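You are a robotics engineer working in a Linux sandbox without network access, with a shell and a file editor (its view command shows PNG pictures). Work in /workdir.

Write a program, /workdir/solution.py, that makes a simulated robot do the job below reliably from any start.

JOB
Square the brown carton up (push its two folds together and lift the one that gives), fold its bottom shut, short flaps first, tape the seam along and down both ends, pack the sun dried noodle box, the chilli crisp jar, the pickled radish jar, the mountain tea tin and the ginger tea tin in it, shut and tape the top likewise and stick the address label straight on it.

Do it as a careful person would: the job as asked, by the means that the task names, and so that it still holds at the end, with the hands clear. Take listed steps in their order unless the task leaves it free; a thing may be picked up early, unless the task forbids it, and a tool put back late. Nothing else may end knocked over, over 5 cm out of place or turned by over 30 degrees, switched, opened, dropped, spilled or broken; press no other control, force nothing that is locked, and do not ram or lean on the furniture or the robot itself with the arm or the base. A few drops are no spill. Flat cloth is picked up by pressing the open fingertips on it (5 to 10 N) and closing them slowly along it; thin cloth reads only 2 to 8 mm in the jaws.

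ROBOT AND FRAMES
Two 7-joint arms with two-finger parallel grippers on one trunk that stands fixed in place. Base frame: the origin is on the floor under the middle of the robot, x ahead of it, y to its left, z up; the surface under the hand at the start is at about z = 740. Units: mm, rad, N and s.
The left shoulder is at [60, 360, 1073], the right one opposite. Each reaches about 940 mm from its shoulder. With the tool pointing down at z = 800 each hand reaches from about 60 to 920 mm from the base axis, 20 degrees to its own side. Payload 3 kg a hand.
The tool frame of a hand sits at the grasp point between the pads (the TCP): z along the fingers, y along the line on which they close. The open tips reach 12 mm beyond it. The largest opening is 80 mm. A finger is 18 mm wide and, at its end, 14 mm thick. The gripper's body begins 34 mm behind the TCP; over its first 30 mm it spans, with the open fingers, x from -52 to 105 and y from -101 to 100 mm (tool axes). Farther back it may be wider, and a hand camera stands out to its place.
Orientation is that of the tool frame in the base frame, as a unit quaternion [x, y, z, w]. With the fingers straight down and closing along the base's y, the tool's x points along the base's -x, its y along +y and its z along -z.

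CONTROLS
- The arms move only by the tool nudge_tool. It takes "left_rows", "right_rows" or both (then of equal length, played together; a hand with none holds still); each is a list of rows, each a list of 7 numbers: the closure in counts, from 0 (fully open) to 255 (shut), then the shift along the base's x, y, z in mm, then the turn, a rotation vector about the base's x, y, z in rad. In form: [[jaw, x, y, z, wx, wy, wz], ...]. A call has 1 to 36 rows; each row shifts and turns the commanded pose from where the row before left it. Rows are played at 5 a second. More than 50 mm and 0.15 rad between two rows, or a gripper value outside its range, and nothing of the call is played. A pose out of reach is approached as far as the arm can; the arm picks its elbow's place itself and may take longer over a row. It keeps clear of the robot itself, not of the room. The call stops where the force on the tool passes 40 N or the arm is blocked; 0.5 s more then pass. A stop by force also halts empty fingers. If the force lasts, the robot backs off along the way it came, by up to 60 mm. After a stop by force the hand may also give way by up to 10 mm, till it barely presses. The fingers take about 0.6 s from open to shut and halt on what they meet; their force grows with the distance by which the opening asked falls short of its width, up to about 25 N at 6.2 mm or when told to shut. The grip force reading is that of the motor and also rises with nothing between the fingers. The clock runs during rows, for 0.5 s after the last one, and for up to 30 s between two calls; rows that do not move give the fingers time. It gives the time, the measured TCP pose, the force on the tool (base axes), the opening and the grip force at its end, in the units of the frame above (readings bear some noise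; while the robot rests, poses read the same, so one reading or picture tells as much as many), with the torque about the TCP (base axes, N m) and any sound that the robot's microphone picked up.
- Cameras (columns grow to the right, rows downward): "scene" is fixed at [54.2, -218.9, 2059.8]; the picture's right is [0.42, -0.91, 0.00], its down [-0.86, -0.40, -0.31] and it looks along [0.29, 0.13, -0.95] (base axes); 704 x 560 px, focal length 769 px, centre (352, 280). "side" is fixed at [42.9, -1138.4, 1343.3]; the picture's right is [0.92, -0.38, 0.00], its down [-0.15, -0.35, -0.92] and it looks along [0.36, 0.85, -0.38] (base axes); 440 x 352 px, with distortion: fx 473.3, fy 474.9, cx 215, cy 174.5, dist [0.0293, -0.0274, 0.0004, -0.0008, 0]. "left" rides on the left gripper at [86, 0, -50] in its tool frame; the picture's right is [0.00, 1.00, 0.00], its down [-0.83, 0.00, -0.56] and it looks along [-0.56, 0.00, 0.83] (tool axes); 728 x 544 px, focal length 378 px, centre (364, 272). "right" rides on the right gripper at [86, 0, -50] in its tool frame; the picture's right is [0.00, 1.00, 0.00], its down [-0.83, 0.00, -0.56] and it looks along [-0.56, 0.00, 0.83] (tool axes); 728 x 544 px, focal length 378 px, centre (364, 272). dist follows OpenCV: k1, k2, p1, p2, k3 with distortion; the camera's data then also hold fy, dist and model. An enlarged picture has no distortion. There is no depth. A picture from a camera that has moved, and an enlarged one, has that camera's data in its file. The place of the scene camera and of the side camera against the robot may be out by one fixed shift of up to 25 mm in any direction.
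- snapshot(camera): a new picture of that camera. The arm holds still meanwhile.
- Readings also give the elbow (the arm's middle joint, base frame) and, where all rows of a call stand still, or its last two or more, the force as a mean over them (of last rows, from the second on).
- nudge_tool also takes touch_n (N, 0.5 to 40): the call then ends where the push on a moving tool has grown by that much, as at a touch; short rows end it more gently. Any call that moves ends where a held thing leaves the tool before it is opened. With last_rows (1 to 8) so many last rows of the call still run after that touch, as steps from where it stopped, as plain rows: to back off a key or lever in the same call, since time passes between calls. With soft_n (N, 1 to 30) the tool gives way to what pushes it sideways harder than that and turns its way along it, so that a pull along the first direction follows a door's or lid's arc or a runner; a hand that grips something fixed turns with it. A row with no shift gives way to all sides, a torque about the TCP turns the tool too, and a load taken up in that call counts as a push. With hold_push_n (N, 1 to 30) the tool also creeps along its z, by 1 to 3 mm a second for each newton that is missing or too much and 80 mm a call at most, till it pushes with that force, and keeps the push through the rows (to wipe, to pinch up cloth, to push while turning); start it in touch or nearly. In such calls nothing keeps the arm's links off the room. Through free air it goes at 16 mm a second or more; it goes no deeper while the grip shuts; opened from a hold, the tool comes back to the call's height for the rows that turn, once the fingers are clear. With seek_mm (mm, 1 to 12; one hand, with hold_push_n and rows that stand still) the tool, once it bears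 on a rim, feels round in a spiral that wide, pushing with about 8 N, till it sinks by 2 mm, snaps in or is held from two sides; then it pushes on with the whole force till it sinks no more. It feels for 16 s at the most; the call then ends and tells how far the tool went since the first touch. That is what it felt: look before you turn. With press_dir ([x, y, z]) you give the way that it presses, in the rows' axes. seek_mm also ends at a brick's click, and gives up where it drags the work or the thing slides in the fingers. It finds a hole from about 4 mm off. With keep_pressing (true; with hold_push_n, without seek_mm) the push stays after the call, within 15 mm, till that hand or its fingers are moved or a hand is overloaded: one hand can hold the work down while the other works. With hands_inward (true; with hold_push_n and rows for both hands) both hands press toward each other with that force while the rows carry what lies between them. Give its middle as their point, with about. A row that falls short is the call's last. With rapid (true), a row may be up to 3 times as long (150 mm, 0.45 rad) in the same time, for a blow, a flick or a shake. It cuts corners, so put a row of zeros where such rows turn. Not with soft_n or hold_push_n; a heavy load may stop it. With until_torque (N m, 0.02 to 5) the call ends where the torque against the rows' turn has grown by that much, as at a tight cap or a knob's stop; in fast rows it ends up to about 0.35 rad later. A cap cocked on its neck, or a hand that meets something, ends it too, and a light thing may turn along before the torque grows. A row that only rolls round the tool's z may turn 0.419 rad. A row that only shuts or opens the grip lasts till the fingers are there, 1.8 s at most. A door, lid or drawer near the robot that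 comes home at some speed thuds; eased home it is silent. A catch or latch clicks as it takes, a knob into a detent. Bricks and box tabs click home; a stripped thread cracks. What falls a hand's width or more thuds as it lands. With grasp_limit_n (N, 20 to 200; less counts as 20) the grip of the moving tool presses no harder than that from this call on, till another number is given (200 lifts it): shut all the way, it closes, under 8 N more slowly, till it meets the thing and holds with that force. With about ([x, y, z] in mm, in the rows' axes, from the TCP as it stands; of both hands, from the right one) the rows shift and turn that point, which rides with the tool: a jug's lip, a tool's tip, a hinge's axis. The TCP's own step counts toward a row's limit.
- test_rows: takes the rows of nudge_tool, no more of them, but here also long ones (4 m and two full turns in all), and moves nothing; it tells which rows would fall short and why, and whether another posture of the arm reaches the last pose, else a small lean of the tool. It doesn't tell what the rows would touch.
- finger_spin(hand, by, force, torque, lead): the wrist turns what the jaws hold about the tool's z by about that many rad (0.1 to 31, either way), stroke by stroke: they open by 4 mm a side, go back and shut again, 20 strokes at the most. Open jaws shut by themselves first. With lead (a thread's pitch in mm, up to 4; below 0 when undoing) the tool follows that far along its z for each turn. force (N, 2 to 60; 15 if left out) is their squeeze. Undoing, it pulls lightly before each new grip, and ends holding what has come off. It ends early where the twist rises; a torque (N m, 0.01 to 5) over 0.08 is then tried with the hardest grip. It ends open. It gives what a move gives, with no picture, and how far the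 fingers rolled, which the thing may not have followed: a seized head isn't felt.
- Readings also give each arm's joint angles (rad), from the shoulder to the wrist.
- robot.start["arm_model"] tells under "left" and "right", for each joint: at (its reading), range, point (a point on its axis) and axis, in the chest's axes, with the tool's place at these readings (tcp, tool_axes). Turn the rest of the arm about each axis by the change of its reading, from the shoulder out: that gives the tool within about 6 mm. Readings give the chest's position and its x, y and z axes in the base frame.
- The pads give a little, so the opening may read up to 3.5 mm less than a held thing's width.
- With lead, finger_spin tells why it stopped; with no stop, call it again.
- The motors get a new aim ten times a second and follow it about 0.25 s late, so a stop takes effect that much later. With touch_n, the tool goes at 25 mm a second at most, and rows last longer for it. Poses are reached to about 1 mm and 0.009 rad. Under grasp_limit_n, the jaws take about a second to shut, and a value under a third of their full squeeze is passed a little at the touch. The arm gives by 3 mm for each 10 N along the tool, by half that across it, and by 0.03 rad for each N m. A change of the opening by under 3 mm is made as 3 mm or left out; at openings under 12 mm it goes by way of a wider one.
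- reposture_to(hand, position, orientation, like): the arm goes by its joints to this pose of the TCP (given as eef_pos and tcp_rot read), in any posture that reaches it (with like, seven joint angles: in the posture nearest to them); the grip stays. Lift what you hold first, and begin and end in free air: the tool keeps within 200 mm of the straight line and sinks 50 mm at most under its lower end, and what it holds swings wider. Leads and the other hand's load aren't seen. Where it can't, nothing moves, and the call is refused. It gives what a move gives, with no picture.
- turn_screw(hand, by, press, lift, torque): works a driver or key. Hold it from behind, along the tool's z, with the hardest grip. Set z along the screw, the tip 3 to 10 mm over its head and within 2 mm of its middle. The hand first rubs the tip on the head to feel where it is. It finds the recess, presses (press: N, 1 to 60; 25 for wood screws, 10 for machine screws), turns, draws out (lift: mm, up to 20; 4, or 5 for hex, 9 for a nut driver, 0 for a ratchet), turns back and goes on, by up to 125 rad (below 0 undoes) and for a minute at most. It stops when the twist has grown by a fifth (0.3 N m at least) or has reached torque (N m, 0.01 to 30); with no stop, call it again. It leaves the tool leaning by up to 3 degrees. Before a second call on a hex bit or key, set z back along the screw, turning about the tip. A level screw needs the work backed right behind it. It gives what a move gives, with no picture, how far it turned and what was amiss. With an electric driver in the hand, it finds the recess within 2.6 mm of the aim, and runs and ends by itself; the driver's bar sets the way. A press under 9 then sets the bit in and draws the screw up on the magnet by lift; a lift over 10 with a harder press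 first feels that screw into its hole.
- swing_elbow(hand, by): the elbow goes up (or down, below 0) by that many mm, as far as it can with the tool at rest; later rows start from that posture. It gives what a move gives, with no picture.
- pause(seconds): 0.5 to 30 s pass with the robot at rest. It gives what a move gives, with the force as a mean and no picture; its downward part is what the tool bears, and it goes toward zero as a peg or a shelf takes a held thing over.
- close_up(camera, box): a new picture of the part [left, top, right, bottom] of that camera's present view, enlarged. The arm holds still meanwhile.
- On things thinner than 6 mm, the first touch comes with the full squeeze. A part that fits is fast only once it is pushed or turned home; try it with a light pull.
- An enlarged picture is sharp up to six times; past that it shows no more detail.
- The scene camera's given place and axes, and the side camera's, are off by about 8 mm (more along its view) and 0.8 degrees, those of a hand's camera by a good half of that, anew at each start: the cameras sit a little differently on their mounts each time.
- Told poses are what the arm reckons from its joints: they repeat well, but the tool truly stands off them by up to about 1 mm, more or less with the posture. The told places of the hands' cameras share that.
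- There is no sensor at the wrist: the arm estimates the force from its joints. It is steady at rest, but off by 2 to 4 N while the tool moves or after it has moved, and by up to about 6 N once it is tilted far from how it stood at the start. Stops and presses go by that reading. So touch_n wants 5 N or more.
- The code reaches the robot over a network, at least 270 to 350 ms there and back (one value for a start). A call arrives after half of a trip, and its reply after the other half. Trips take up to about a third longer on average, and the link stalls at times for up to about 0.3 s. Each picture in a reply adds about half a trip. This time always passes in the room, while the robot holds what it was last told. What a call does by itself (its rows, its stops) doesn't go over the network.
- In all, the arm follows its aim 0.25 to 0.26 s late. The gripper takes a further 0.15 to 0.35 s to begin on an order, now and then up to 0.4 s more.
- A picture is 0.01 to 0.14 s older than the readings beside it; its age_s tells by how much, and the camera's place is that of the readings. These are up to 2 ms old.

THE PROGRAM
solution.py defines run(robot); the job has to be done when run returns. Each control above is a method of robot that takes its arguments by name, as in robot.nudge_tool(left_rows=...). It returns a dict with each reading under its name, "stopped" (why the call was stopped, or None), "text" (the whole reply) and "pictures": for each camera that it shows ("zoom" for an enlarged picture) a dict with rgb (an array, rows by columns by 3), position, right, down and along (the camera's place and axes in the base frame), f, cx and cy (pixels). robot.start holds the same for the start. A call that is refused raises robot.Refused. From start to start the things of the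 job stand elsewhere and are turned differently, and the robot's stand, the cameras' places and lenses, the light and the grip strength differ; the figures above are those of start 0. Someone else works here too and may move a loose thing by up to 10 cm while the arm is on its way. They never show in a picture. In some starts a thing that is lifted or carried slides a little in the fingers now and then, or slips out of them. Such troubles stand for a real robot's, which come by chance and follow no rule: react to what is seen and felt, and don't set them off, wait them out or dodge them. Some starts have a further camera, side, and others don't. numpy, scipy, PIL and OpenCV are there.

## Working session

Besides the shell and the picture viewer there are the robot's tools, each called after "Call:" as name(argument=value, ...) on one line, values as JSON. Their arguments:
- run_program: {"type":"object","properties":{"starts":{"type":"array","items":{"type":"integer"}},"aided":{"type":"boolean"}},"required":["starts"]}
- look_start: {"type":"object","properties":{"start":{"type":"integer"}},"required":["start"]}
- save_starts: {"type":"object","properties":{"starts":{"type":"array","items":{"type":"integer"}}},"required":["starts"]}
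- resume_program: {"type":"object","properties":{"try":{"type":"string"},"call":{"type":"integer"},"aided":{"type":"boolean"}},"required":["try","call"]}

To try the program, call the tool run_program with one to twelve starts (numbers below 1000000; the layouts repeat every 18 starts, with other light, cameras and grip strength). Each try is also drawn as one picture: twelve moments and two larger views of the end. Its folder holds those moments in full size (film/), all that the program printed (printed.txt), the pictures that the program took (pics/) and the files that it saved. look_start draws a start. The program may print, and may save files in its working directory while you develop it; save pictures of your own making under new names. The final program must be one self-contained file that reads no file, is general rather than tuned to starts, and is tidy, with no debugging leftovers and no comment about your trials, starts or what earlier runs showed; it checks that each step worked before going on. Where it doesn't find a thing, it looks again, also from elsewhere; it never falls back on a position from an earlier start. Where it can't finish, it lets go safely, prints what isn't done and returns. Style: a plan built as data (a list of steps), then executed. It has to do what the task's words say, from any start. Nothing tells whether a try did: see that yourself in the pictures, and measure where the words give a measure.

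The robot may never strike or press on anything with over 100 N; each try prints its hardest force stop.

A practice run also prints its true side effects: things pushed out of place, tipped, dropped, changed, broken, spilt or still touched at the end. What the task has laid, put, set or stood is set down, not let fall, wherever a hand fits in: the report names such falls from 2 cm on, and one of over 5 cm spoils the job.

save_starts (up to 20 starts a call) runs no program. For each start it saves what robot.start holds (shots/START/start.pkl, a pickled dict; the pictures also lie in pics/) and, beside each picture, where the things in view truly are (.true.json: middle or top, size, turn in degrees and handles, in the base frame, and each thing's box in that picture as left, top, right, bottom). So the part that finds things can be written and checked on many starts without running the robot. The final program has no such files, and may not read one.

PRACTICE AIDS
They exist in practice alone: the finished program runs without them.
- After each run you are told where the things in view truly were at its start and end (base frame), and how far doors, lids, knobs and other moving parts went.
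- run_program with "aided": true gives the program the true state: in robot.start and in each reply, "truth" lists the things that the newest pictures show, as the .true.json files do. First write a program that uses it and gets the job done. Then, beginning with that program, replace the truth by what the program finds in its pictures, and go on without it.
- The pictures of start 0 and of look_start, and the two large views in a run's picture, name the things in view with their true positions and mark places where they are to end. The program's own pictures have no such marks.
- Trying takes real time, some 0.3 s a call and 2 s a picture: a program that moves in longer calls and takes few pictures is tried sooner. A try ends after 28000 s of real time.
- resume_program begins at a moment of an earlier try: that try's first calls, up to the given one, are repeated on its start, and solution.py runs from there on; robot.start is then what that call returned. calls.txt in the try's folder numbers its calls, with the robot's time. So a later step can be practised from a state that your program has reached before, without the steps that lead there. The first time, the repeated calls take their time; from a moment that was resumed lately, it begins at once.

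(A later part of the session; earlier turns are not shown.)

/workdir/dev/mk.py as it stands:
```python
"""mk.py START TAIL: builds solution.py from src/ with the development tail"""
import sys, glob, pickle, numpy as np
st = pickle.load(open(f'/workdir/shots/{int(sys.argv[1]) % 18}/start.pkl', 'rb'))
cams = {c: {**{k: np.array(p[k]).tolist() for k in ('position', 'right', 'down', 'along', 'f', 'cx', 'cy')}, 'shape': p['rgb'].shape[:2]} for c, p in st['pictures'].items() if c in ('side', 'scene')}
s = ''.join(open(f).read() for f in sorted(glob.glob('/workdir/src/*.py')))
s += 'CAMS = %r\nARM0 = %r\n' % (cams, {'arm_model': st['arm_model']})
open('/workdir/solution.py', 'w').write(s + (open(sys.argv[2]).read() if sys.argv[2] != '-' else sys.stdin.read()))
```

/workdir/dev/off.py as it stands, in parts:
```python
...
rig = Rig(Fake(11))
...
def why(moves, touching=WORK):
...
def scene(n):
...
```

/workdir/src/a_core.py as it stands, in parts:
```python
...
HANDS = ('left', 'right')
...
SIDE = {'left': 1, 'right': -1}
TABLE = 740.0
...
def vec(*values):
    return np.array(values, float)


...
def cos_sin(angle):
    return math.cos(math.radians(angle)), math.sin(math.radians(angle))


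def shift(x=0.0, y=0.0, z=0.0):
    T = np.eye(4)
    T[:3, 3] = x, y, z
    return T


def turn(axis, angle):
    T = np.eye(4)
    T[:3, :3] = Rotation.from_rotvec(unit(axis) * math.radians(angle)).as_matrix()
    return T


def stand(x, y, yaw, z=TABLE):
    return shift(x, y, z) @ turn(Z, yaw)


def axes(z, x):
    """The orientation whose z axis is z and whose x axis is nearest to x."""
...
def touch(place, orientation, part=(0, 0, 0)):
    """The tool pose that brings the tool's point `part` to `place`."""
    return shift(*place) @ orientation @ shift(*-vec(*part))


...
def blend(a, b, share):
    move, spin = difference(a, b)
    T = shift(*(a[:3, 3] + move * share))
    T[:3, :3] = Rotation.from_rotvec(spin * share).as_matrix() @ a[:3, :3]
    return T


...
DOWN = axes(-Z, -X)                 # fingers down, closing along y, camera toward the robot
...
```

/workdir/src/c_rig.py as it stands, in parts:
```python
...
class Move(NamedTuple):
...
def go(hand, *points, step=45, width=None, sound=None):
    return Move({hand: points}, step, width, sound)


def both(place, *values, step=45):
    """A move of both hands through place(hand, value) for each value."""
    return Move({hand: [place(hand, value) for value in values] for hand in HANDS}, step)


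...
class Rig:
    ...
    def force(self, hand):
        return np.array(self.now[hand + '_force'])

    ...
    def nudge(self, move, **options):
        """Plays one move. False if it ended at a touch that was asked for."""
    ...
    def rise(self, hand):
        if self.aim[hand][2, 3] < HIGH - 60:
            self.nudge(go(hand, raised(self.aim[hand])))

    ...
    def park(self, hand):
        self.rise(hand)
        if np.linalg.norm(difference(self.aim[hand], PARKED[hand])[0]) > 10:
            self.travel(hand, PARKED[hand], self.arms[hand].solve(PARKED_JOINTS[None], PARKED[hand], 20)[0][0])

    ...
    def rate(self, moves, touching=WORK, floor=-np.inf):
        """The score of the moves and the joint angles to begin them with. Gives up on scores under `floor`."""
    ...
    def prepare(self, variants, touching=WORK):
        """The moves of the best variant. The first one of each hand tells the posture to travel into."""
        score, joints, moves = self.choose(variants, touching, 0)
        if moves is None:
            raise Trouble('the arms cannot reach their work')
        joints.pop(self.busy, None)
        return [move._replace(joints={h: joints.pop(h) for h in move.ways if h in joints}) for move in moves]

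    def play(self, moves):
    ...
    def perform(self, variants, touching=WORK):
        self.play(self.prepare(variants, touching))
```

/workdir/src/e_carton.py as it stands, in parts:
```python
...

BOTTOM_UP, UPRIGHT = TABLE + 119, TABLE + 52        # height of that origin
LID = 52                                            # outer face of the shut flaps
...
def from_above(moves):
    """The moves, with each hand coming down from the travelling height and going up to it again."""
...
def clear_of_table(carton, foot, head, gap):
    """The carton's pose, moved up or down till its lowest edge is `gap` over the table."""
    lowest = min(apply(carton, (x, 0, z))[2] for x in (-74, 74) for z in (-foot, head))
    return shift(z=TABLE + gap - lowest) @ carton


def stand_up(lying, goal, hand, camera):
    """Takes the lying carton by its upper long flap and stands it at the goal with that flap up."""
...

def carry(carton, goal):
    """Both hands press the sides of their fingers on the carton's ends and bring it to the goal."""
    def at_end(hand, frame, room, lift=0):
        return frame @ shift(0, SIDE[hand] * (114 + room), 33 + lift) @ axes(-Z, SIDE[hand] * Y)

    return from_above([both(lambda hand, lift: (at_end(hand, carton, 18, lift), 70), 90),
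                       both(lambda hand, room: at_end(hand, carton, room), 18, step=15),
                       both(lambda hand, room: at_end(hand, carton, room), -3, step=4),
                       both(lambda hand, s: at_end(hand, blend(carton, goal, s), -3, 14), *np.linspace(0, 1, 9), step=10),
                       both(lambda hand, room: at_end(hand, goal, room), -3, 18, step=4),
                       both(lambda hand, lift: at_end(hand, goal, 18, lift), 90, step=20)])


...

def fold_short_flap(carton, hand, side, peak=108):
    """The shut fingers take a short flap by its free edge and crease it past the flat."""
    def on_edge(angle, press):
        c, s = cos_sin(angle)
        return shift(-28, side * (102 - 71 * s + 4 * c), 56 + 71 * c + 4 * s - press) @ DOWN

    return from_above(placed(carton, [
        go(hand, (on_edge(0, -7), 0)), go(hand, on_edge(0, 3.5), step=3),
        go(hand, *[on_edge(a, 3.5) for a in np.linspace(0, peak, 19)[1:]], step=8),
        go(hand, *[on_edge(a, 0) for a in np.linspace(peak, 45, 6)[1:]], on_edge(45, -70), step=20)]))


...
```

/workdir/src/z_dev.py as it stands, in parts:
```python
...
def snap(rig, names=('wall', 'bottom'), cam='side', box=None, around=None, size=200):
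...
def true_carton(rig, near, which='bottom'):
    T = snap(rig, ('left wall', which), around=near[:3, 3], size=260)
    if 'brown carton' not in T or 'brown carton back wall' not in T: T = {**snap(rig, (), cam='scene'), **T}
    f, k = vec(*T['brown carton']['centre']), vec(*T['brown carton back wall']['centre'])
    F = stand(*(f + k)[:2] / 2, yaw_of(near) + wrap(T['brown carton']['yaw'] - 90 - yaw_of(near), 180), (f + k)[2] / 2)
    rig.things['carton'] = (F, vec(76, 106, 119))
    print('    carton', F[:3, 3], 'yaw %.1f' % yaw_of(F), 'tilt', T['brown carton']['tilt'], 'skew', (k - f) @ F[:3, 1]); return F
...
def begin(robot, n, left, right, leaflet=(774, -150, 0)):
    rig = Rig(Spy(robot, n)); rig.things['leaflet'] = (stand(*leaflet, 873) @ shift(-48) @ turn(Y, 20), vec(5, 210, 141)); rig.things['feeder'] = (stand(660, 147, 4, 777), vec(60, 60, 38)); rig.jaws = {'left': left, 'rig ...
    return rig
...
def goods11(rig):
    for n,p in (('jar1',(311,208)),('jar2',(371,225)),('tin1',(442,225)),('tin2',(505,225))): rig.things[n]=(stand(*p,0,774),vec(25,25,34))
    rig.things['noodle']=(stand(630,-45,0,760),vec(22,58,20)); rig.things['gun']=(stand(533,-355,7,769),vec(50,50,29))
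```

```bash
cd /workdir && cat > /tmp/a.py <<'E'
exec(open('/workdir/dev/off.py').read())
from multiprocessing import Pool
scene(11)
def at(hand, st, lean, z, dx):
    return stand(*st, z) @ shift(dx, SIDE[hand]*111) @ turn(Y, lean) @ axes(-Z, SIDE[hand]*Y)
def f(a):
    st, l0, l1 = a
    m = [both(lambda h, l: at(h, st, l, 880, 0), *np.linspace(l0, l1, 5))]
    return max(-1, rig.rate(m)[0])
with Pool(2) as p:
  for l0,l1 in ((0,-20),(0,-35),(0,35),(0,50),(0,65)):
    print('lean',l1, '(rows: TCP x; columns: y -60,-140,-220 for yaw -20 | 0 | 20)')
    for x in (330,380,430,480,530):
      r=np.round(p.map(f,[((x,y,yaw),l0,l1) for yaw in (-20,0,20) for y in (-60,-140,-220)]),2).tolist(); print(x, r[:3], r[3:6], r[6:])
E
time OMP_NUM_THREADS=1 python3 /tmp/a.py | cut -c1-260
```

```text
lean -20 (rows: TCP x; columns: y -60,-140,-220 for yaw -20 | 0 | 20)
330 [-0.01, -1.0, -1.0] [0.02, -0.42, -1.0] [0.09, 0.04, 0.0]
380 [0.1, -0.36, -1.0] [0.15, 0.06, -0.02] [0.13, 0.1, 0.04]
430 [0.2, 0.1, 0.05] [0.19, 0.1, 0.06] [0.14, 0.12, 0.12]
480 [0.3, 0.2, 0.11] [0.3, 0.07, 0.08] [0.34, 0.21, 0.18]
530 [0.44, 0.31, 0.08] [0.4, 0.3, 0.19] [0.47, 0.38, 0.34]
lean -35 (rows: TCP x; columns: y -60,-140,-220 for yaw -20 | 0 | 20)
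330 [-0.42, -1.0, -1.0] [0.02, -0.16, -0.12] [-0.05, 0.02, -0.06]
380 [0.09, -0.43, -1.0] [0.04, 0.05, -0.74] [-0.16, -1.0, -1.0]
430 [0.21, 0.1, 0.04] [0.08, -0.16, -1.0] [0.09, -0.03, -0.0]
480 [0.21, 0.11, 0.01] [0.16, 0.03, -0.17] [0.16, 0.15, 0.13]
530 [0.36, 0.27, 0.05] [0.21, 0.13, 0.14] [0.15, 0.13, 0.12]
lean 35 (rows: TCP x; columns: y -60,-140,-220 for yaw -20 | 0 | 20)
330 [0.07, -0.79, -1.0] [0.13, 0.02, -0.1] [0.23, 0.13, 0.07]
380 [0.16, 0.05, 0.01] [0.25, 0.15, 0.11] [0.37, 0.27, 0.23]
430 [0.29, 0.19, 0.15] [0.39, 0.3, 0.27] [0.51, 0.42, 0.3]
480 [0.43, 0.34, 0.3] [0.54, 0.46, 0.42] [0.6, 0.56, 0.51]
530 [0.57, 0.5, -1.0] [0.63, 0.62, 0.56] [0.57, 0.54, 0.5]
lean 50 (rows: TCP x; columns: y -60,-140,-220 for yaw -20 | 0 | 20)
330 [0.07, -0.8, -1.0] [0.13, 0.01, -0.12] [0.23, 0.13, 0.07]
380 [0.16, 0.05, -0.0] [0.25, 0.15, 0.11] [0.37, 0.27, 0.23]
430 [0.29, 0.19, 0.15] [0.39, 0.3, 0.27] [0.51, 0.42, 0.29]
480 [0.43, 0.34, -1.0] [0.54, 0.46, 0.42] [0.49, 0.52, 0.44]
530 [0.05, -1.0, -1.0] [0.35, 0.34, 0.2] [0.05, 0.06, 0.06]
lean 65 (rows: TCP x; columns: y -60,-140,-220 for yaw -20 | 0 | 20)
330 [0.07, -0.81, -1.0] [0.13, 0.01, -0.14] [0.2, 0.13, 0.07]
380 [0.17, 0.05, -0.01] [0.25, 0.15, 0.11] [0.37, 0.27, 0.22]
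430 [0.29, 0.19, -1.0] [0.39, 0.3, 0.24] [0.25, 0.42, 0.26]
480 [0.1, -1.0, -1.0] [0.39, 0.38, 0.24] [0.11, 0.11, 0.11]
530 [-1.0, -1.0, -1.0] [-0.28, -0.29, -1.0] [-0.67, -0.67, -0.67]
real	0m5.878s
user	0m9.951s
sys	0m0.366s
```

```bash
cd /workdir && python3 - <<'E'
s=open('src/e_carton.py').read()
a=s.index('def carry('); b=s.index('def fold_short_flap(')
new='''def squeezed(start, way, across, opening):
    """Both hands press the sides of their fingers on the ends of the carton at `start` and lead it along the way."""
    def at_end(hand, frame, room, lift=0):
        return shift(z=lift) @ frame @ shift(across, SIDE[hand] * (114 + room), 33) @ axes(-Z, SIDE[hand] * Y)

    return from_above([both(lambda hand, lift: (at_end(hand, start, 18, lift), opening), 90),
                       both(lambda hand, room: at_end(hand, start, room), 18, step=15),
                       both(lambda hand, room: at_end(hand, start, room), -3.5, step=4),
                       both(lambda hand, frame: at_end(hand, frame, -3.5), *way, step=8),
                       both(lambda hand, room: at_end(hand, way[-1], room), 45, step=8)])


def carry(carton, goal):
    return squeezed(carton, [shift(z=14) @ blend(carton, goal, s) for s in np.linspace(0, 1, 9)] + [goal], 0, 70)


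def tip_over(carton, lying, roll=66):
    """The hands roll the bottom-up carton most of the way; then its edge drags on the table and it turns in the grip."""
    def leaning(angle):
        return lying @ turn(Y, 180) @ shift(74, 0, -48) @ turn(Y, angle - 90) @ shift(-74, 0, 48)

    def slipped(angle):
        return leaning(angle) @ shift(-52, 0, 33) @ turn(Y, roll - angle) @ shift(52, 0, -33)

    ahead = shift(*lying[:3, 2] * 50) @ leaning(roll)
    way = [clear_of_table(blend(carton, ahead, s), 119, LID, 10) for s in np.linspace(0, 1, 13)]
    return squeezed(carton, way + [slipped(a) for a in np.linspace(roll, 90, 7)], -52, 0)


'''
open('src/e_carton.py','w').write(s[:a]+new+s[b:])
E
cat > /tmp/a.py <<'E'
exec(open('/workdir/dev/off.py').read())
scene(11)
for st in ((440,-141,-1),(490,-120,0)):
 for g in (400,430,460):
  F=stand(*st,BOTTOM_UP); L=stand(g,-120,0,TABLE+74)@turn(Y,-90); rig.things['carton']=(F,vec(76,106,119))
  m=tip_over(F,L); print(st,g,'%.2f'%rig.rate(m)[0], ['%.2f'%rig.rate(stand_up(L,stand(440,-120,0,UPRIGHT),h,c))[0] for h in HANDS for c in (1,-1)]); why(m)
E
time OMP_NUM_THREADS=1 python3 /tmp/a.py | grep -v ^arms| cut -c1-260
```

```text
(440, -141, -1) 400 0.04 ['0.57', '0.11', '-4.17', '-4.09']
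left [0.09, 0.09, 0.08, 0.07, -0.02] err 0 at 8/23 [364.  -23.  937.9] limit j4 0.62 at 5 j4min 1.52 j6 0.59 {'ginger': (126, 31), 'carton': (7, -41)}
right [0.04, 0.02, 0.02, -0.02, -0.04] err 0 at 11/23 [ 374.7 -230.5  888.1] limit j4 0.12 at 5 j4min 1.83 j6 0.49 {'roll': (117, 15), 'carton': (1, -72)}
(440, -141, -1) 430 0.15 ['0.58', '0.16', '-4.22', '-2.32']
left [0.19, 0.19, 0.19, 0.18, 0.17, 0.08] err 0 at 8/24 [374.  -23.  937.9] limit j4 0.63 at 5 j4min 1.37 j6 0.60 {'ginger': (133, 37), 'leaflet': (45, 37), 'carton': (17, -41)}
right [0.15, 0.14, 0.13, 0.12, 0.11] err 0 at 8/24 [ 371.4 -244.   938.4] limit j4 0.12 at 5 j4min 1.69 j6 0.49 {'leaflet': (45, 37), 'roll': (129, 12), 'carton': (15, -72)}
(440, -141, -1) 460 0.15 ['0.58', '0.17', '-0.77', '-0.03']
left [0.17, 0.17, 0.17, 0.15, 0.15, 0.05] err 0 at 8/24 [384.  -23.  937.9] limit j2 0.62 at 14 j4min 1.18 j6 0.59 {'sun': (127, 25), 'leaflet': (17, 9), 'carton': (39, -41)}
right [0.15, 0.14, 0.13, 0.12, 0.11] err 0 at 8/24 [ 381.4 -244.   938.4] limit j4 0.12 at 5 j4min 1.55 j6 0.49 {'leaflet': (17, 9), 'roll': (145, 10), 'carton': (38, -54)}
(490, -120, 0) 400 -0.40 ['0.57', '0.11', '-4.17', '-4.09']
left [-0.4, -0.4, -0.4, -0.41, -0.42, -0.51] err 0 at 8/23 [396.1  -9.5 938.1] limit j4 0.69 at 5 j4min 1.52 j6 0.62 {'ginger': (125, 31), 'carton': (-41, -50)}
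right [-0.38, -0.4, -0.41, -0.43] err 0 at 11/23 [ 374.7 -230.5  888.1] limit j4 0.29 at 5 j4min 1.83 j6 0.50 {'roll': (117, 15), 'carton': (-41, -50)}
(490, -120, 0) 430 -0.16 ['0.58', '0.16', '-4.22', '-2.32']
left [-0.16, -0.16, -0.16, -0.17, -0.18, -0.28] err 0 at 11/23 [404.7  -9.5 888.1] limit j4 0.69 at 5 j4min 1.37 j6 0.62 {'ginger': (136, 37), 'leaflet': (45, 37), 'carton': (-18, -50)}
right [-0.14, -0.16, -0.17, -0.19, -0.27] err 0 at 11/23 [ 404.7 -230.5  888.1] limit j4 0.29 at 5 j4min 1.70 j6 0.50 {'leaflet': (45, 37), 'roll': (129, 12), 'carton': (-18, -50)}
(490, -120, 0) 460 0.12 ['0.58', '0.17', '-0.77', '-0.03']
left [0.14, 0.14, 0.13, 0.13, 0.09, -0.02] err 0 at 11/23 [434.7  -9.5 888.1] limit j2 0.62 at 13 j4min 1.18 j6 0.62 {'sun': (127, 25), 'leaflet': (17, 9), 'carton': (12, -50)}
right [0.12, 0.11, 0.11, 0.08, 0.05, -0.04] err 0 at 11/23 [ 434.7 -230.5  888.1] limit j4 0.29 at 5 j4min 1.55 j6 0.50 {'leaflet': (17, 9), 'roll': (145, 10), 'carton': (9, -50)}
real	0m3.434s
user	0m3.299s
sys	0m0.119s
```

```bash
cd /workdir && cat > /tmp/t.py <<'E'
def run(robot):
    rig = begin(robot, 196, 70, 70); goods11(rig)
    F = stand(440,-141,-1,BOTTOM_UP); L = stand(440,-120,0,TABLE+74)@turn(Y,-90)
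    try:
        moves = rig.prepare([tip_over(F, L)])
        rig.play(moves[:4])
        w = moves[4].ways
        for a, b in ((0,1),(1,13),(13,14),(14,17),(17,20)):
            rig.nudge(Move({h: w[h][a:b] for h in HANDS}, 8))
            T = snap(rig, ('wall', ' top'), around=(440,-130,860), size=300); print('     ', T.get('brown carton'))
        rig.play(moves[5:])
        T = snap(rig, ('wall', ' top'), around=(440,-130,860), size=300); print('     ', T.get('brown carton'))
        rig.things['carton'] = (L, vec(76,106,119))
        rig.perform(stand_up(L, stand(440,-120,0,UPRIGHT), h, c) for h in HANDS for c in (1,-1))
        rig.park('left')
        true_carton(rig, stand(450,-110,0,UPRIGHT), ' top')
    except Trouble as e:
        print('TROUBLE', e); snap(rig, ('wall','bottom','tape'), around=(430,-170,860), size=260)
E
python3 dev/mk.py 11 /tmp/t.py
```

```text
(no output)
```

Call:
resume_program(try="075_start11", call=196, aided=true)

```text
start 11: the program crashed; ended at 486 s after 41 calls; force stops 0; side effects: none; picture: runs/079_start11/film.png
truly, at the start (base frame, mm): brown carton middle [378.0, -52.0, 742.0], turned -90.0 degrees; sun dried noodle box middle [630.0, -45.0, 760.0], turned -90.0 degrees; brown carton inside top [336.0, -52.0, 813.0], turned -90.0 degrees; chilli crisp jar middle [311.0, 208.0, 772.0], turned -33.0 degrees; pickled radish jar middle [332.0, 110.0, 772.0], turned 99.0 degrees; mountain tea tin middle [460.0, 184.0, 774.0], turned -88.0 degrees; ginger tea tin middle [518.0, 116.0, 774.0], turned -79.0 degrees; address label middle [625.0, 143.0, 815.0], turned -86.0 degrees; carton leaflet middle [774.0, -150.0, 873.0], turned -90.0 degrees; brown carton back top flap middle [462.0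, -192.0, 751.0], turned to 0.0 degrees (shut 90.0, open 0.0); red tape gun middle [500.0, -369.0, 769.0], turned 7.0 degrees; brown carton right top flap middle [458.0, -222.0, 744.0], turned to -0.0 degrees (shut 90.0, open 0.0); brown carton front top flap middle [461.0, -52.0, 742.0], turned to 0.0 degrees (shut 90.0, open 0.0); brown carton left top flap middle [457.0, -22.0, 748.0], turned to 0.0 degrees (shut 90.0, open 0.0); brown carton back wall middle [378.0, -192.0, 751.0], turned to 178.0 degrees (shut 90.0, open 0.0); brown carton right wall middle [378.0, -222.0, 744.0], turned to 2.0 degrees (shut 90.0, open 0.0)
truly, at the end (base frame, mm): brown carton middle [512.0, -116.0, 790.0], turned -90.0 degrees; sun dried noodle box middle [630.0, -45.0, 760.0], turned -90.0 degrees; brown carton inside top [440.0, -116.0, 748.0], turned -90.0 degrees; chilli crisp jar middle [311.0, 208.0, 772.0], turned -33.0 degrees; pickled radish jar middle [371.0, 225.0, 772.0], turned 99.0 degrees; mountain tea tin middle [442.0, 225.0, 774.0], turned -90.0 degrees; ginger tea tin middle [505.0, 225.0, 774.0], turned -90.0 degrees; address label middle [625.0, 143.0, 815.0], turned -86.0 degrees; brown carton right top flap middle [440.0, -218.0, 870.0], turned to 0.0 degrees (shut 90.0, open 0.0); red tape gun middle [502.0, -369.0, 769.0], turned 7.0 degrees; brown carton right wall middle [440.0, -218.0, 790.0], turned to 90.4 degrees (shut 90.0, open 0.0); brown carton back top flap middle [369.0, -115.0, 874.0], turned to 1.3 degrees (shut 90.0, open 0.0)
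truly, parts that move: brown carton back top flap turns from 90 (shut) to 0 (open) degrees: 0 at the start, 0 to 1.3 on the way, 1.3 at the end; brown carton right top flap turns from 90 (shut) to 0 (open) degrees: -0 at the start, -0 to -0 on the way, 0 at the end; brown carton front top flap turns from 90 (shut) to 0 (open) degrees: 0 at the start, -1.7 to 0.2 on the way, -0.2 at the end; brown carton left top flap turns from 90 (shut) to 0 (open) degrees: 0 at the start, 0 to 0 on the way, -0 at the end; brown carton back wall turns from 90 (shut) to 0 (open) degrees: 178 at the start, 89.6 to 178 on the way, 89.6 at the end; brown carton right wall turns from 90 (shut) to 0 (open) degrees: 2 at the start, 2 to 90.4 on the way, 90.4 at the end; brown carton right bottom flap turns from 90 (shut) to 0 (open) degrees: 90 at the start, 89.9 to 90 on the way, 89.9 at the end; brown carton back bottom flap turns from 90 (shut) to 0 (open) degrees: 90.3 at the start, 90.3 to 90.3 on the way, 90.3 at the end
 1] w0 | r [ 444 -233  880] F[ 3 -8  3] w0
213 SNAP front t 0; left t -0; left wall 90; right t 0; right wall 90
      {'name': 'brown carton', 'centre': [405.0, -120.0, 896.0], 'size': [200.0, 96.0, 4.0], 'yaw': -90.0, 'tilt': 173, 'foot_top_z': [888.0, 904.0]}
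214 l [473  -7 864] F[3 4 0] w0 | r [ 473 -233  866] F[ 4 -6  4] w0
215 SNAP front t 0; left t -0; left wall 90; right t 0; right wall 90
      {'name': 'brown carton', 'centre': [433.0, -120.0, 886.0], 'size': [200.0, 96.0, 4.0], 'yaw': -90.0, 'tilt': 179, 'foot_top_z': [884.0, 889.0]}
216 l [472  39 864] F[ 2 -4 -1] w0 | r [ 472 -279  865] F[1 2 2] w0
217 l [ 472   39 1090] F[ 2 -4  0] w0
218 r [ 472 -278 1091] F[2 1 1] w0
219 SNAP front t 0; left t -0; left wall 90; right t 0; right wall 90
      {'name': 'brown carton', 'centre': [436.0, -120.0, 885.0], 'size': [200.0, 96.0, 4.0], 'yaw': -90.0, 'tilt': 180, 'foot_top_z': [884.0, 887.0]}
    score 0.58 [0] {'left': array([ 0.4, -0.2,  0.9,  2.3, -1. ,  1. ,  0.4])}
220 r [ 376 -442 1134] F[1 1 0] w0 [-0.1 -0.5 -0.1  2.4 -0.1  1.6 -0.6]
221 r [ 330 -481 1120] F[1 0 1] w0 [-0.1 -0.9 -0.2  2.7 -0.2  1.3 -0.2]
222 l [ 388  -56 1063] F[ 1 -2 -2] w0 [ 0.3  0.1  0.8  1.9 -0.5  1.4 -0. ]
223 l [ 285 -120 1089] F[ 1  2 -1] w0 [ 0.4 -0.2  0.9  2.3 -1.   1.   0.4]
224 l [ 284 -120 1090] F[ 0  1 -2] w0
225 l [ 284 -121  886] F[0 1 0] w80
226 l [ 340 -120  888] F[0 0 0] w80
227 l [ 339 -120  887] F[ 0  0 -2] w27
228 l [ 451 -120  948] F[-1  1  0] w7
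229 l [ 451 -120  947] F[0 1 0] w3
230 l [ 511 -121  906] F[-1 -1 -1] w3
231 l [ 512 -120  894] F[1 1 4] w3
232 l [ 512 -120  893] F[2 0 0] w40
233 l [ 511 -120 1090] F[ 1 -2 -1] w40
234 l [ 515  297 1131] F[ 2 -2 -1] w40 [-0.1 -0.2  0.4  2.2 -0.3  1.3 -0.3]
235 l [ 330  480 1120] F[ 2 -2 -2] w40 [-0.1 -0.9 -0.2  2.7 -0.2  1.3 -0.2]
236 SNAP back t 1; right t 0
237 SNAP 
Traceback (most recent call last):
  File "solution.py", line 713, in run
    true_carton(rig, stand(450,-110,0,UPRIGHT), ' top')
    ~~~~~~~~~~~^^^^^^^^^^^^^^^^^^^^^^^^^^^^^^^^^^^^^^^^
  File "solution.py", line 662, in true_carton
    f, k = vec(*T['brown carton']['centre']), vec(*T['brown carton back wall']['centre'])
                                                   ~^^^^^^^^^^^^^^^^^^^^^^^^^^
KeyError: 'brown carton back wall'
```

```bash
cd /workdir && sed -i 's/BOTTOM_UP, UPRIGHT = TABLE + 119, TABLE + 52 /BOTTOM_UP, UPRIGHT = TABLE + 119, TABLE + 50 /' src/e_carton.py && cat > /tmp/t.py <<'E'
def run(robot):
    rig = begin(robot, 235, 40, 0); goods11(rig); rig.robot.loud = False
    F = stand(440,-116,0,UPRIGHT); rig.things['carton'] = (F, vec(76,106,119))
    def inside(h, a, lift=0):
        c, s = cos_sin(a); edge = 8 if a <= 90 else -8
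        return F @ touch((0, SIDE[h]*(102+55*s-2*c), 44+55*c+2*s+lift), axes(-Z, SIDE[h]*Y), (edge, 0, 12))
    def outside(h, a, lift=0):
        c, s = cos_sin(a)
        r = 59 if a >= 0 else 71
        return F @ touch((0, SIDE[h]*(102-r*s+2*c), 44+r*c+2*s+lift-(12 if a < 0 else 0)), axes(-Z, SIDE[h]*Y), (-8 if a<=90 else 8, 0, 12))
    def look(tag):
        print(tag, [rig.force(h) for h in HANDS]); T = snap(rig, (' top',), around=(440,-116,830), size=260); print('     ', T.get('brown carton',{}).get('centre'))
    try:
        rig.play(rig.prepare([from_above([both(lambda h, l: (inside(h, -10, l), 0), 50), both(inside, *range(-10, 121, 10))])])[:2])
        rig.nudge(both(inside, -10, step=10))
        for peak in (30, 60, 90, 120, 140):
            rig.nudge(both(inside, *range(-10, peak+1, 5), step=10)); look('peak %d' % peak)
            rig.nudge(both(inside, *range(peak, -11, -10), step=20)); look('rest')
    except Trouble as e:
        print('TROUBLE', e); look('')
E
python3 dev/mk.py 11 /tmp/t.py
```

```text
(no output)
```

Call:
resume_program(try="079_start11", call=235, aided=true)

```text
start 11: the program ran to its end; ended at 544 s after 27 calls; force stops 0; side effects: none; picture: runs/080_start11/film.png
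truly, at the start (base frame, mm): brown carton middle [378.0, -52.0, 742.0], turned -90.0 degrees; sun dried noodle box middle [630.0, -45.0, 760.0], turned -90.0 degrees; brown carton inside top [336.0, -52.0, 813.0], turned -90.0 degrees; chilli crisp jar middle [311.0, 208.0, 772.0], turned -33.0 degrees; pickled radish jar middle [332.0, 110.0, 772.0], turned 99.0 degrees; mountain tea tin middle [460.0, 184.0, 774.0], turned -88.0 degrees; ginger tea tin middle [518.0, 116.0, 774.0], turned -79.0 degrees; address label middle [625.0, 143.0, 815.0], turned -86.0 degrees; carton leaflet middle [774.0, -150.0, 873.0], turned -90.0 degrees; brown carton back top flap middle [462.0, -192.0, 751.0], turned to 0.0 degrees (shut 90.0, open 0.0); red tape gun middle [500.0, -369.0, 769.0], turned 7.0 degrees; brown carton right top flap middle [458.0, -222.0, 744.0], turned to -0.0 degrees (shut 90.0, open 0.0); brown carton front top flap middle [461.0, -52.0, 742.0], turned to 0.0 degrees (shut 90.0, open 0.0); brown carton left top flap middle [457.0, -22.0, 748.0], turned to 0.0 degrees (shut 90.0, open 0.0); brown carton back wall middle [378.0, -192.0, 751.0], turned to 178.0 degrees (shut 90.0, open 0.0); brown carton right wall middle [378.0, -222.0, 744.0], turned to 2.0 degrees (shut 90.0, open 0.0)
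truly, at the end (base frame, mm): brown carton middle [510.0, -115.0, 790.0], turned -90.0 degrees; sun dried noodle box middle [630.0, -45.0, 760.0], turned -90.0 degrees; brown carton inside top [439.0, -116.0, 748.0], turned -90.0 degrees; chilli crisp jar middle [311.0, 208.0, 772.0], turned -33.0 degrees; pickled radish jar middle [371.0, 225.0, 772.0], turned 99.0 degrees; mountain tea tin middle [442.0, 225.0, 774.0], turned -90.0 degrees; ginger tea tin middle [505.0, 225.0, 774.0], turned -90.0 degrees; address label middle [625.0, 143.0, 815.0], turned -86.0 degrees; brown carton right top flap middle [439.0, -252.0, 843.0], turned to -76.1 degrees (shut 90.0, open 0.0); brown carton left top flap middle [438.0, 21.0, 843.0], turned to -75.9 degrees (shut 90.0, open 0.0); brown carton front top flap middle [510.0, -115.0, 874.0], turned to -0.2 degrees (shut 90.0, open 0.0); brown carton back top flap middle [367.0, -115.0, 874.0], turned to 1.3 degrees (shut 90.0, open 0.0); brown carton right wall middle [439.0, -217.0, 790.0], turned to 90.4 degrees (shut 90.0, open 0.0); brown carton left wall middle [438.0, -13.0, 790.0], turned to 90.4 degrees (shut 90.0, open 0.0); brown carton back wall middle [367.0, -115.0, 790.0], turned to 89.6 degrees (shut 90.0, open 0.0); brown carton left bottom flap middle [438.0, -49.0, 746.0], turned to 89.8 degrees (shut 90.0, open 0.0)
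truly, parts that move: brown carton back top flap turns from 90 (shut) to 0 (open) degrees: 0 at the start, 0 to 1.3 on the way, 1.3 at the end; brown carton right top flap turns from 90 (shut) to 0 (open) degrees: -0 at the start, -141.2 to -0 on the way, -76.1 at the end; brown carton front top flap turns from 90 (shut) to 0 (open) degrees: 0 at the start, -1.7 to 0.2 on the way, -0.2 at the end; brown carton left top flap turns from 90 (shut) to 0 (open) degrees: 0 at the start, -140.9 to 0 on the way, -75.9 at the end; brown carton back wall turns from 90 (shut) to 0 (open) degrees: 178 at the start, 89.6 to 178 on the way, 89.6 at the end; brown carton right wall turns from 90 (shut) to 0 (open) degrees: 2 at the start, 2 to 90.4 on the way, 90.4 at the end; brown carton right bottom flap turns from 90 (shut) to 0 (open) degrees: 90 at the start, 89.8 to 90 on the way, 89.8 at the end; brown carton left bottom flap turns from 90 (shut) to 0 (open) degrees: 90 at the start, 89.8 to 90 on the way, 89.8 at the end
    score 0.31 [0] {'left': array([ 0. , -0. ,  0.8,  2. ,  0. ,  1.1, -0.8]), 'right': array([ 0.3, -0.4,  0.1,  2.5,  0. ,  1.1, -1.2])}
peak 30 [array([ 0.5, -4.3, -0.1]), array([0. , 4.6, 3.4])]
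244 SNAP back t 1; front t -0; left t -29; right t -29
      [512.0, -117.0, 790.0]
rest [array([ 1.6, -0.7, -1.9]), array([ 0. , -1.2,  0.9])]
246 SNAP back t 1; front t -0; left t -12; right t -12
      [512.0, -117.0, 790.0]
peak 60 [array([-0.3, -2.7,  3. ]), array([0.8, 2.9, 3.6])]
248 SNAP back t 1; front t -0; left t -58; right t -59
      [511.0, -116.0, 790.0]
rest [array([ 2.3, -0.7, -0.6]), array([0.2, 0.7, 0.6])]
250 SNAP back t 1; front t -0; left t -28; right t -29
      [511.0, -116.0, 790.0]
peak 90 [array([ 1.8, -3.4,  4.3]), array([0.5, 2.3, 5. ])]
252 SNAP back t 1; front t -0; left t -89; right t -90
      [511.0, -117.0, 790.0]
rest [array([ 0.7,  1.7, -1.5]), array([0.1, 0. , 0.6])]
254 SNAP back t 1; front t -0; left t -46; right t -47
      [511.0, -116.0, 790.0]
peak 120 [array([ 2.1, -0.2,  2.1]), array([1.3, 0.6, 4.2])]
256 SNAP left t -120; right t -120
      [511.0, -116.0, 790.0]
rest [array([ 1.6,  0.7, -0.2]), array([-1.1, -0.8,  0.7])]
258 SNAP back t 1; front t -0; left t -64; right t -64
      [511.0, -116.0, 790.0]
peak 140 [array([0.7, 1.5, 1.7]), array([ 0.2, -2.2,  1.5])]
260 SNAP left t -141; right t -141
      [511.0, -116.0, 790.0]
rest [array([ 1.9,  0.7, -1.6]), array([0.4, 0.4, 2.1])]
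262 SNAP back t 1; front t -0; left t -76; right t -76
      [510.0, -115.0, 790.0]
```

```bash
cd /workdir && cat > /tmp/t.py <<'E'
def run(robot):
    rig = begin(robot, 262, 0, 0); goods11(rig); rig.robot.loud = False
    F = stand(439,-116,0,UPRIGHT); rig.things['carton'] = (F, vec(76,106,119))
    def outside(h, a, lift=0):
        c, s = cos_sin(a)
        r = 59 if a >= 0 else 71
        return F @ touch((0, SIDE[h]*(102-r*s+2*c), 44+r*c+2*s+lift-(12 if a < 0 else 0)), axes(-Z, SIDE[h]*Y), (-8 if a<=90 else 8, 0, 12))
    def look(tag):
        T = snap(rig, (' top',), around=(440,-116,870), size=200); c = T.get('brown carton',{}); print('     ', tag, [rig.force(h) for h in HANDS], c.get('centre'), c.get('tilt'))
    try:
        rig.park('right'); rig.rise('left')
        for x in (-32, -8):
            rig.perform([from_above([go('left', F @ shift(x,0,130) @ DOWN)])[:2]])
            for z in (40, 28, 20, 12):
                rig.nudge(go('left', F @ shift(x,0,z) @ DOWN, step=8)); look((x, z))
            rig.nudge(go('left', F @ shift(x,0,130) @ DOWN, step=15))
        rig.play(rig.prepare([from_above([both(lambda h, l: shift(0,SIDE[h]*6) @ outside(h, -85, l), 50, 0), both(outside, *range(-85, 41, 10))])])[:2])
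        for peak in (0, 20, 40):
            rig.nudge(both(outside, *range(-85, peak+1, 5), step=10)); look('peak %d' % peak)
            rig.nudge(both(outside, *range(peak, -86, -5), step=20)); look('rest')
    except Trouble as e:
        print('TROUBLE', e); look('')
E
python3 dev/mk.py 11 /tmp/t.py
```

```text
(no output)
```

Call:
resume_program(try="080_start11", call=262, aided=true)

```text
start 11: the program ran to its end; ended at 584 s after 29 calls; force stops 1, the hardest at 40 N; side effects: gp carton back top is still touched; picture: runs/081_start11/film.png
truly, at the start (base frame, mm): brown carton middle [378.0, -52.0, 742.0], turned -90.0 degrees; sun dried noodle box middle [630.0, -45.0, 760.0], turned -90.0 degrees; brown carton inside top [336.0, -52.0, 813.0], turned -90.0 degrees; chilli crisp jar middle [311.0, 208.0, 772.0], turned -33.0 degrees; pickled radish jar middle [332.0, 110.0, 772.0], turned 99.0 degrees; mountain tea tin middle [460.0, 184.0, 774.0], turned -88.0 degrees; ginger tea tin middle [518.0, 116.0, 774.0], turned -79.0 degrees; address label middle [625.0, 143.0, 815.0], turned -86.0 degrees; carton leaflet middle [774.0, -150.0, 873.0], turned -90.0 degrees; brown carton back top flap middle [462.0, -192.0, 751.0], turned to 0.0 degrees (shut 90.0, open 0.0); red tape gun middle [500.0, -369.0, 769.0], turned 7.0 degrees; brown carton right top flap middle [458.0, -222.0, 744.0], turned to -0.0 degrees (shut 90.0, open 0.0); brown carton front top flap middle [461.0, -52.0, 742.0], turned to 0.0 degrees (shut 90.0, open 0.0); brown carton left top flap middle [457.0, -22.0, 748.0], turned to 0.0 degrees (shut 90.0, open 0.0); brown carton back wall middle [378.0, -192.0, 751.0], turned to 178.0 degrees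 (shut 90.0, open 0.0); brown carton right wall middle [378.0, -222.0, 744.0], turned to 2.0 degrees (shut 90.0, open 0.0)
truly, at the end (base frame, mm): brown carton middle [522.0, -115.0, 791.0], turned -90.0 degrees; sun dried noodle box middle [630.0, -45.0, 760.0], turned -90.0 degrees; brown carton inside top [450.0, -116.0, 748.0], turned -90.0 degrees; chilli crisp jar middle [311.0, 208.0, 772.0], turned -33.0 degrees; pickled radish jar middle [371.0, 225.0, 772.0], turned 99.0 degrees; mountain tea tin middle [442.0, 225.0, 774.0], turned -90.0 degrees; ginger tea tin middle [505.0, 225.0, 774.0], turned -90.0 degrees; address label middle [625.0, 143.0, 815.0], turned -86.0 degrees; brown carton back wall middle [378.0, -115.0, 790.0], turned to 89.6 degrees (shut 90.0, open 0.0); brown carton back top flap middle [377.0, -115.0, 874.0], turned to 0.3 degrees (shut 90.0, open 0.0); brown carton back bottom flap middle [414.0, -115.0, 742.0], turned to 90.1 degrees (shut 90.0, open 0.0); brown carton front top flap middle [521.0, -115.0, 875.0], turned to -0.2 degrees (shut 90.0, open 0.0); brown carton front bottom flap middle [486.0, -115.0, 743.0], turned to 90.1 degrees (shut 90.0, open 0.0); brown carton right bottom flap middle [451.0, -181.0, 746.0], turned to 89.8 degrees (shut 90.0, open 0.0); brown carton right wall middle [450.0, -217.0, 791.0], turned to 90.4 degrees (shut 90.0, open 0.0); brown carton left bottom flap middle [449.0, -49.0, 746.0], turned to 89.8 degrees (shut 90.0, open 0.0)
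truly, parts that move: brown carton back top flap turns from 90 (shut) to 0 (open) degrees: 0 at the start, 0 to 4.6 on the way, 0.3 at the end; brown carton right top flap turns from 90 (shut) to 0 (open) degrees: -0 at the start, -141.2 to -0 on the way, -76 at the end; brown carton front top flap turns from 90 (shut) to 0 (open) degrees: 0 at the start, -0.2 to 0 on the way, -0.2 at the end; brown carton left top flap turns from 90 (shut) to 0 (open) degrees: 0 at the start, -140.9 to 0 on the way, -75.9 at the end; brown carton back wall turns from 90 (shut) to 0 (open) degrees: 178 at the start, 89.6 to 178 on the way, 89.6 at the end; brown carton right wall turns from 90 (shut) to 0 (open) degrees: 2 at the start, 2 to 90.4 on the way, 90.4 at the end; brown carton left wall turns from 90 (shut) to 0 (open) degrees: 90.4 at the start, 90.4 to 90.4 on the way, 90.4 at the end; brown carton left bottom flap turns from 90 (shut) to 0 (open) degrees: 89.9 at the start, 89.8 to 89.9 on the way, 89.8 at the end
272 SNAP back t 1; front t -0
      (-32, 40) [array([ 0.6, -0.7, -0.5]), array([0.4, 0.4, 0.9])] [510.0, -115.0, 790.0] 90
274 SNAP back t 2
      (-32, 28) [array([-0.2,  0.3,  7.9]), array([-0.4,  0.3,  1.2])] [510.0, -115.0, 790.0] 90
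276 SNAP back t 2
      (-32, 20) [array([ 0.6,  2.3, 19.3]), array([-0.3,  0.3,  1.1])] [510.0, -115.0, 790.0] 90
278 SNAP back t 4
      (-32, 12) [array([ 0.1,  4.3, 29.6]), array([-0.8,  0.3,  1.1])] [510.0, -115.0, 790.0] 90
285 SNAP back t 2; front t -0
      (-8, 40) [array([0.2, 1.1, 4.3]), array([-0.3,  0.7,  0.7])] [510.0, -115.0, 790.0] 90
287 SNAP back t 3; front t -0
      (-8, 28) [array([ 0.9,  2.9, 20.4]), array([-0.4,  0.8,  0.7])] [510.0, -115.0, 790.0] 90
289 SNAP back t 5; front t -0
      (-8, 20) [array([ 2.2,  2.3, 29.9]), array([-0.4,  0.9,  0.8])] [510.0, -115.0, 790.0] 90
290 l [ 434 -120  827] F[1 1 9] w0 stopped in row 1 (left hand): the force on the tool passed its limit at 40 N (the readings are from after the stop); the commanded pose is now the mea
TROUBLE stopped in row 1 (left hand): the force on the tool passed its limit at 40 N (the readings are from after the stop); the commanded pose is now the measured one
291 SNAP back t 0; front t -0
       [array([1. , 1.4, 8.6]), array([-1.1,  0.3,  0.4])] [522.0, -115.0, 791.0] 91
```

```bash
cd /workdir && cat > /tmp/t.py <<'E'
def run(robot):
    rig = begin(robot, 262, 0, 0); goods11(rig); rig.robot.loud = False
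    F = stand(439,-116,0,UPRIGHT); rig.things['carton'] = (F, vec(76,106,119))
    def outside(h, a, lift=0):
        c, s = cos_sin(a)
        r = 59 if a >= 0 else 71
        return F @ touch((0, SIDE[h]*(102-r*s+2*c), 44+r*c+2*s+lift-(12 if a < 0 else 0)), axes(-Z, SIDE[h]*Y), (-8 if a<=90 else 8, 0, 12))
    def long_in(h, a, far, lift=0):
        c, s = cos_sin(a); o = 1 if h == far else -1; lean = 14 * max(0, 1 - max(a,0)/60)
        return F @ touch((o*(72+58*s-2*c), 0, 48+58*c+2*s+lift), turn(Y, o*lean) @ axes(-Z, o*X), (8 if a <= 90 else -8, 0, 12))
    def look(tag):
        T = snap(rig, (' top',), around=(440,-116,870), size=260); c = T.get('brown carton',{}); print('     ', tag, [rig.force(h) for h in HANDS], c.get('centre'), c.get('yaw'), c.get('tilt'))
    try:
        mv = rig.prepare(from_above([both(lambda h, l: (long_in(h, -10, far, l), 0), 50, 0, step=20), both(lambda h, a: long_in(h, a, far), *range(-10, 131, 5), step=10),
              both(lambda h, a: long_in(h, a, far), *range(130, 50, -10), step=20)]) for far in HANDS)
        rig.play(mv[:2]); look('in'); rig.play(mv[2:3]); look('peak'); rig.play(mv[3:]); look('rest')
        rig.play(rig.prepare([from_above([both(lambda h, l: shift(0,SIDE[h]*6) @ outside(h, -85, l), 50, 0), both(outside, *range(-85, 41, 10))])])[:2])
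        for peak in (-30, 0, 20, 40):
            rig.nudge(both(outside, *range(-85, peak+1, 5), step=10)); look('peak %d' % peak)
            rig.nudge(both(outside, *range(peak, -86, -5), step=20)); look('rest')
    except Trouble as e:
        print('TROUBLE', e); look('')
E
python3 dev/mk.py 11 /tmp/t.py
```

```text
(no output)
```

Call:
resume_program(try="080_start11", call=262, aided=true)

```text
start 11: the program ran to its end; ended at 632 s after 39 calls; force stops 0; side effects: none; picture: runs/082_start11/film.png
truly, at the start (base frame, mm): brown carton middle [378.0, -52.0, 742.0], turned -90.0 degrees; sun dried noodle box middle [630.0, -45.0, 760.0], turned -90.0 degrees; brown carton inside top [336.0, -52.0, 813.0], turned -90.0 degrees; chilli crisp jar middle [311.0, 208.0, 772.0], turned -33.0 degrees; pickled radish jar middle [332.0, 110.0, 772.0], turned 99.0 degrees; mountain tea tin middle [460.0, 184.0, 774.0], turned -88.0 degrees; ginger tea tin middle [518.0, 116.0, 774.0], turned -79.0 degrees; address label middle [625.0, 143.0, 815.0], turned -86.0 degrees; carton leaflet middle [774.0, -150.0, 873.0], turned -90.0 degrees; brown carton back top flap middle [462.0, -192.0, 751.0], turned to 0.0 degrees (shut 90.0, open 0.0); red tape gun middle [500.0, -369.0, 769.0], turned 7.0 degrees; brown carton right top flap middle [458.0, -222.0, 744.0], turned to -0.0 degrees (shut 90.0, open 0.0); brown carton front top flap middle [461.0, -52.0, 742.0], turned to 0.0 degrees (shut 90.0, open 0.0); brown carton left top flap middle [457.0, -22.0, 748.0], turned to 0.0 degrees (shut 90.0, open 0.0); brown carton back wall middle [378.0, -192.0, 751.0], turned to 178.0 degrees (shut 90.0, open 0.0); brown carton right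 wall middle [378.0, -222.0, 744.0], turned to 2.0 degrees (shut 90.0, open 0.0)
truly, at the end (base frame, mm): brown carton middle [511.0, -116.0, 790.0], turned -90.0 degrees; sun dried noodle box middle [630.0, -45.0, 760.0], turned -90.0 degrees; brown carton inside top [440.0, -116.0, 748.0], turned -90.0 degrees; chilli crisp jar middle [311.0, 208.0, 772.0], turned -33.0 degrees; pickled radish jar middle [371.0, 225.0, 772.0], turned 99.0 degrees; mountain tea tin middle [442.0, 225.0, 774.0], turned -90.0 degrees; ginger tea tin middle [505.0, 225.0, 774.0], turned -90.0 degrees; address label middle [625.0, 143.0, 815.0], turned -86.0 degrees; brown carton left top flap middle [440.0, -19.0, 869.0], turned to 8.3 degrees (shut 90.0, open 0.0); brown carton right top flap middle [439.0, -212.0, 869.0], turned to 8.3 degrees (shut 90.0, open 0.0); brown carton left wall middle [440.0, -14.0, 790.0], turned to 90.4 degrees (shut 90.0, open 0.0); brown carton right wall middle [439.0, -217.0, 790.0], turned to 90.4 degrees (shut 90.0, open 0.0); red tape gun middle [502.0, -369.0, 769.0], turned 7.0 degrees; brown carton left bottom flap middle [439.0, -49.0, 745.0], turned to 89.7 degrees (shut 90.0, open 0.0); brown carton right bottom flap middle [440.0, -182.0, 745.0], turned to 89.7 degrees (shut 90.0, open 0.0); brown carton back wall middle [368.0, -115.0, 790.0], turned to 89.6 degrees (shut 90.0, open 0.0)
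truly, parts that move: brown carton back top flap turns from 90 (shut) to 0 (open) degrees: 0 at the start, -129.9 to 1.3 on the way, -69.2 at the end; brown carton right top flap turns from 90 (shut) to 0 (open) degrees: -0 at the start, -76.1 to 39.6 on the way, 8.3 at the end; brown carton front top flap turns from 90 (shut) to 0 (open) degrees: 0 at the start, -127.5 to 0 on the way, -67.7 at the end; brown carton left top flap turns from 90 (shut) to 0 (open) degrees: 0 at the start, -75.9 to 40.9 on the way, 8.3 at the end; brown carton back wall turns from 90 (shut) to 0 (open) degrees: 178 at the start, 89.6 to 178 on the way, 89.6 at the end; brown carton right wall turns from 90 (shut) to 0 (open) degrees: 2 at the start, 2 to 90.4 on the way, 90.4 at the end; brown carton left wall turns from 90 (shut) to 0 (open) degrees: 90.4 at the start, 90.4 to 90.4 on the way, 90.4 at the end; brown carton left bottom flap turns from 90 (shut) to 0 (open) degrees: 89.8 at the start, 89.7 to 89.8 on the way, 89.7 at the end
    score 0.15 [0] {'left': array([-0. ,  0.7,  1.1,  1.4, -0.4,  1.5, -2. ]), 'right': array([ 0.4, -0.6,  0.3,  2.6,  0. ,  0.9,  0.6])}
272 SNAP back t 1; front t -0; left t -76; right t -76
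      in [array([ 1.5, -1. , -0.1]), array([ 1. , -0.5,  0.2])] [510.0, -115.0, 790.0] -90.0 90
274 SNAP back t -130; front t -127
      peak [array([2.4, 0.8, 3.5]), array([ 1.1, -0.5,  5.4])] [511.0, -115.0, 790.0] -90.0 90
278 SNAP back t -69; front t -68; left t -76; right t -76
      rest [array([ 2. , -1.8, -1. ]), array([1.2, 0.1, 1.2])] [510.0, -116.0, 790.0] -90.0 90
    score 0.30 [0] {'left': array([-0. , -0.3,  0.6,  2.3,  0.2,  1.1, -1.1]), 'right': array([ 0.2, -0.5, -0.1,  2.5, -0. ,  1.1, -1.4])}
287 SNAP front t -68; left t -28; right t -32
      peak -30 [array([ 1. ,  2.5, -1.3]), array([ 0.7, -0.8,  1.3])] [510.0, -114.0, 790.0] -89.0 90
289 SNAP left t -55; right t -57
      rest [array([ 2.1, -1.5,  0.7]), array([-0.1,  0. ,  2.5])] [511.0, -115.0, 790.0] -89.0 90
291 SNAP back t -69; front t -68; left t 4; right t -4
      peak 0 [array([ 1.6,  0.7, -0.5]), array([ 0.3, -1. ,  0.7])] [511.0, -111.0, 790.0] -89.0 90
293 SNAP left t -48; right t -38
      rest [array([-0.4, -0.2,  2. ]), array([-0.2, -0.2,  1. ])] [511.0, -132.0, 790.0] -89.0 90
295 SNAP back t -69; front t -68; left t 21; right t 19
      peak 20 [array([ 2.1, -0.1,  0.9]), array([-0.1, -1.3,  0.2])] [511.0, -115.0, 790.0] -90.0 90
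297 SNAP left t -5; right t -7
      rest [array([ 0.9,  1.3, -0.8]), array([1. , 0.2, 2. ])] [511.0, -115.0, 790.0] -90.0 90
299 SNAP back t -69; front t -68; left t 41; right t 40
      peak 40 [array([2.5, 1.3, 0.2]), array([0.9, 0.2, 2.4])] [511.0, -116.0, 790.0] -90.0 90
301 SNAP left t 8; right t 8
      rest [array([-0.4, -0.4, -0.9]), array([ 0.6, -0.3,  1.7])] [511.0, -116.0, 790.0] -90.0 90
```

```bash
cd /workdir && cat > /tmp/t.py <<'E'
def run(robot):
    rig = begin(robot, 301, 0, 0); goods11(rig); rig.robot.loud = False
    F = stand(440,-116,0,UPRIGHT); rig.things['carton'] = (F, vec(76,106,119))
    def outside(h, a, lift=0):
        c, s = cos_sin(a)
        r = 59 - max(a,0)/10 if a >= 0 else 71
        return F @ touch((0, SIDE[h]*(102-r*s+2*c), 44+r*c+2*s+lift-(12 if a < 0 else 0)), turn(X, -SIDE[h]*max(0,a)/6) @ axes(-Z, SIDE[h]*Y), (-8, 0, 12))
    def look(tag):
        T = snap(rig, (' top',), around=(440,-116,870), size=260); c = T.get('brown carton',{}); print('     ', tag, [rig.force(h) for h in HANDS], c.get('centre'), c.get('yaw'), c.get('tilt'))
        if not any('left top' in k or 'right top' in k for k in T): snap(rig, (' top',), cam='left')
    try:
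        rig.nudge(both(outside, *range(-85, 1, 5), step=20))
        for peak, wait in ((90, 0), (104, 0), (104, 20), (104, 0), (112, 0)):
            rig.nudge(both(outside, *range(0, peak+1, 2), step=10)); look('peak %d' % peak)
            if wait: rig.robot.pause(seconds=wait)
            rig.nudge(both(outside, *range(peak, -1, -4), step=20)); look('rest')
    except Trouble as e:
        print('TROUBLE', e); look('')
E
python3 dev/mk.py 11 /tmp/t.py
```

```text
(no output)
```

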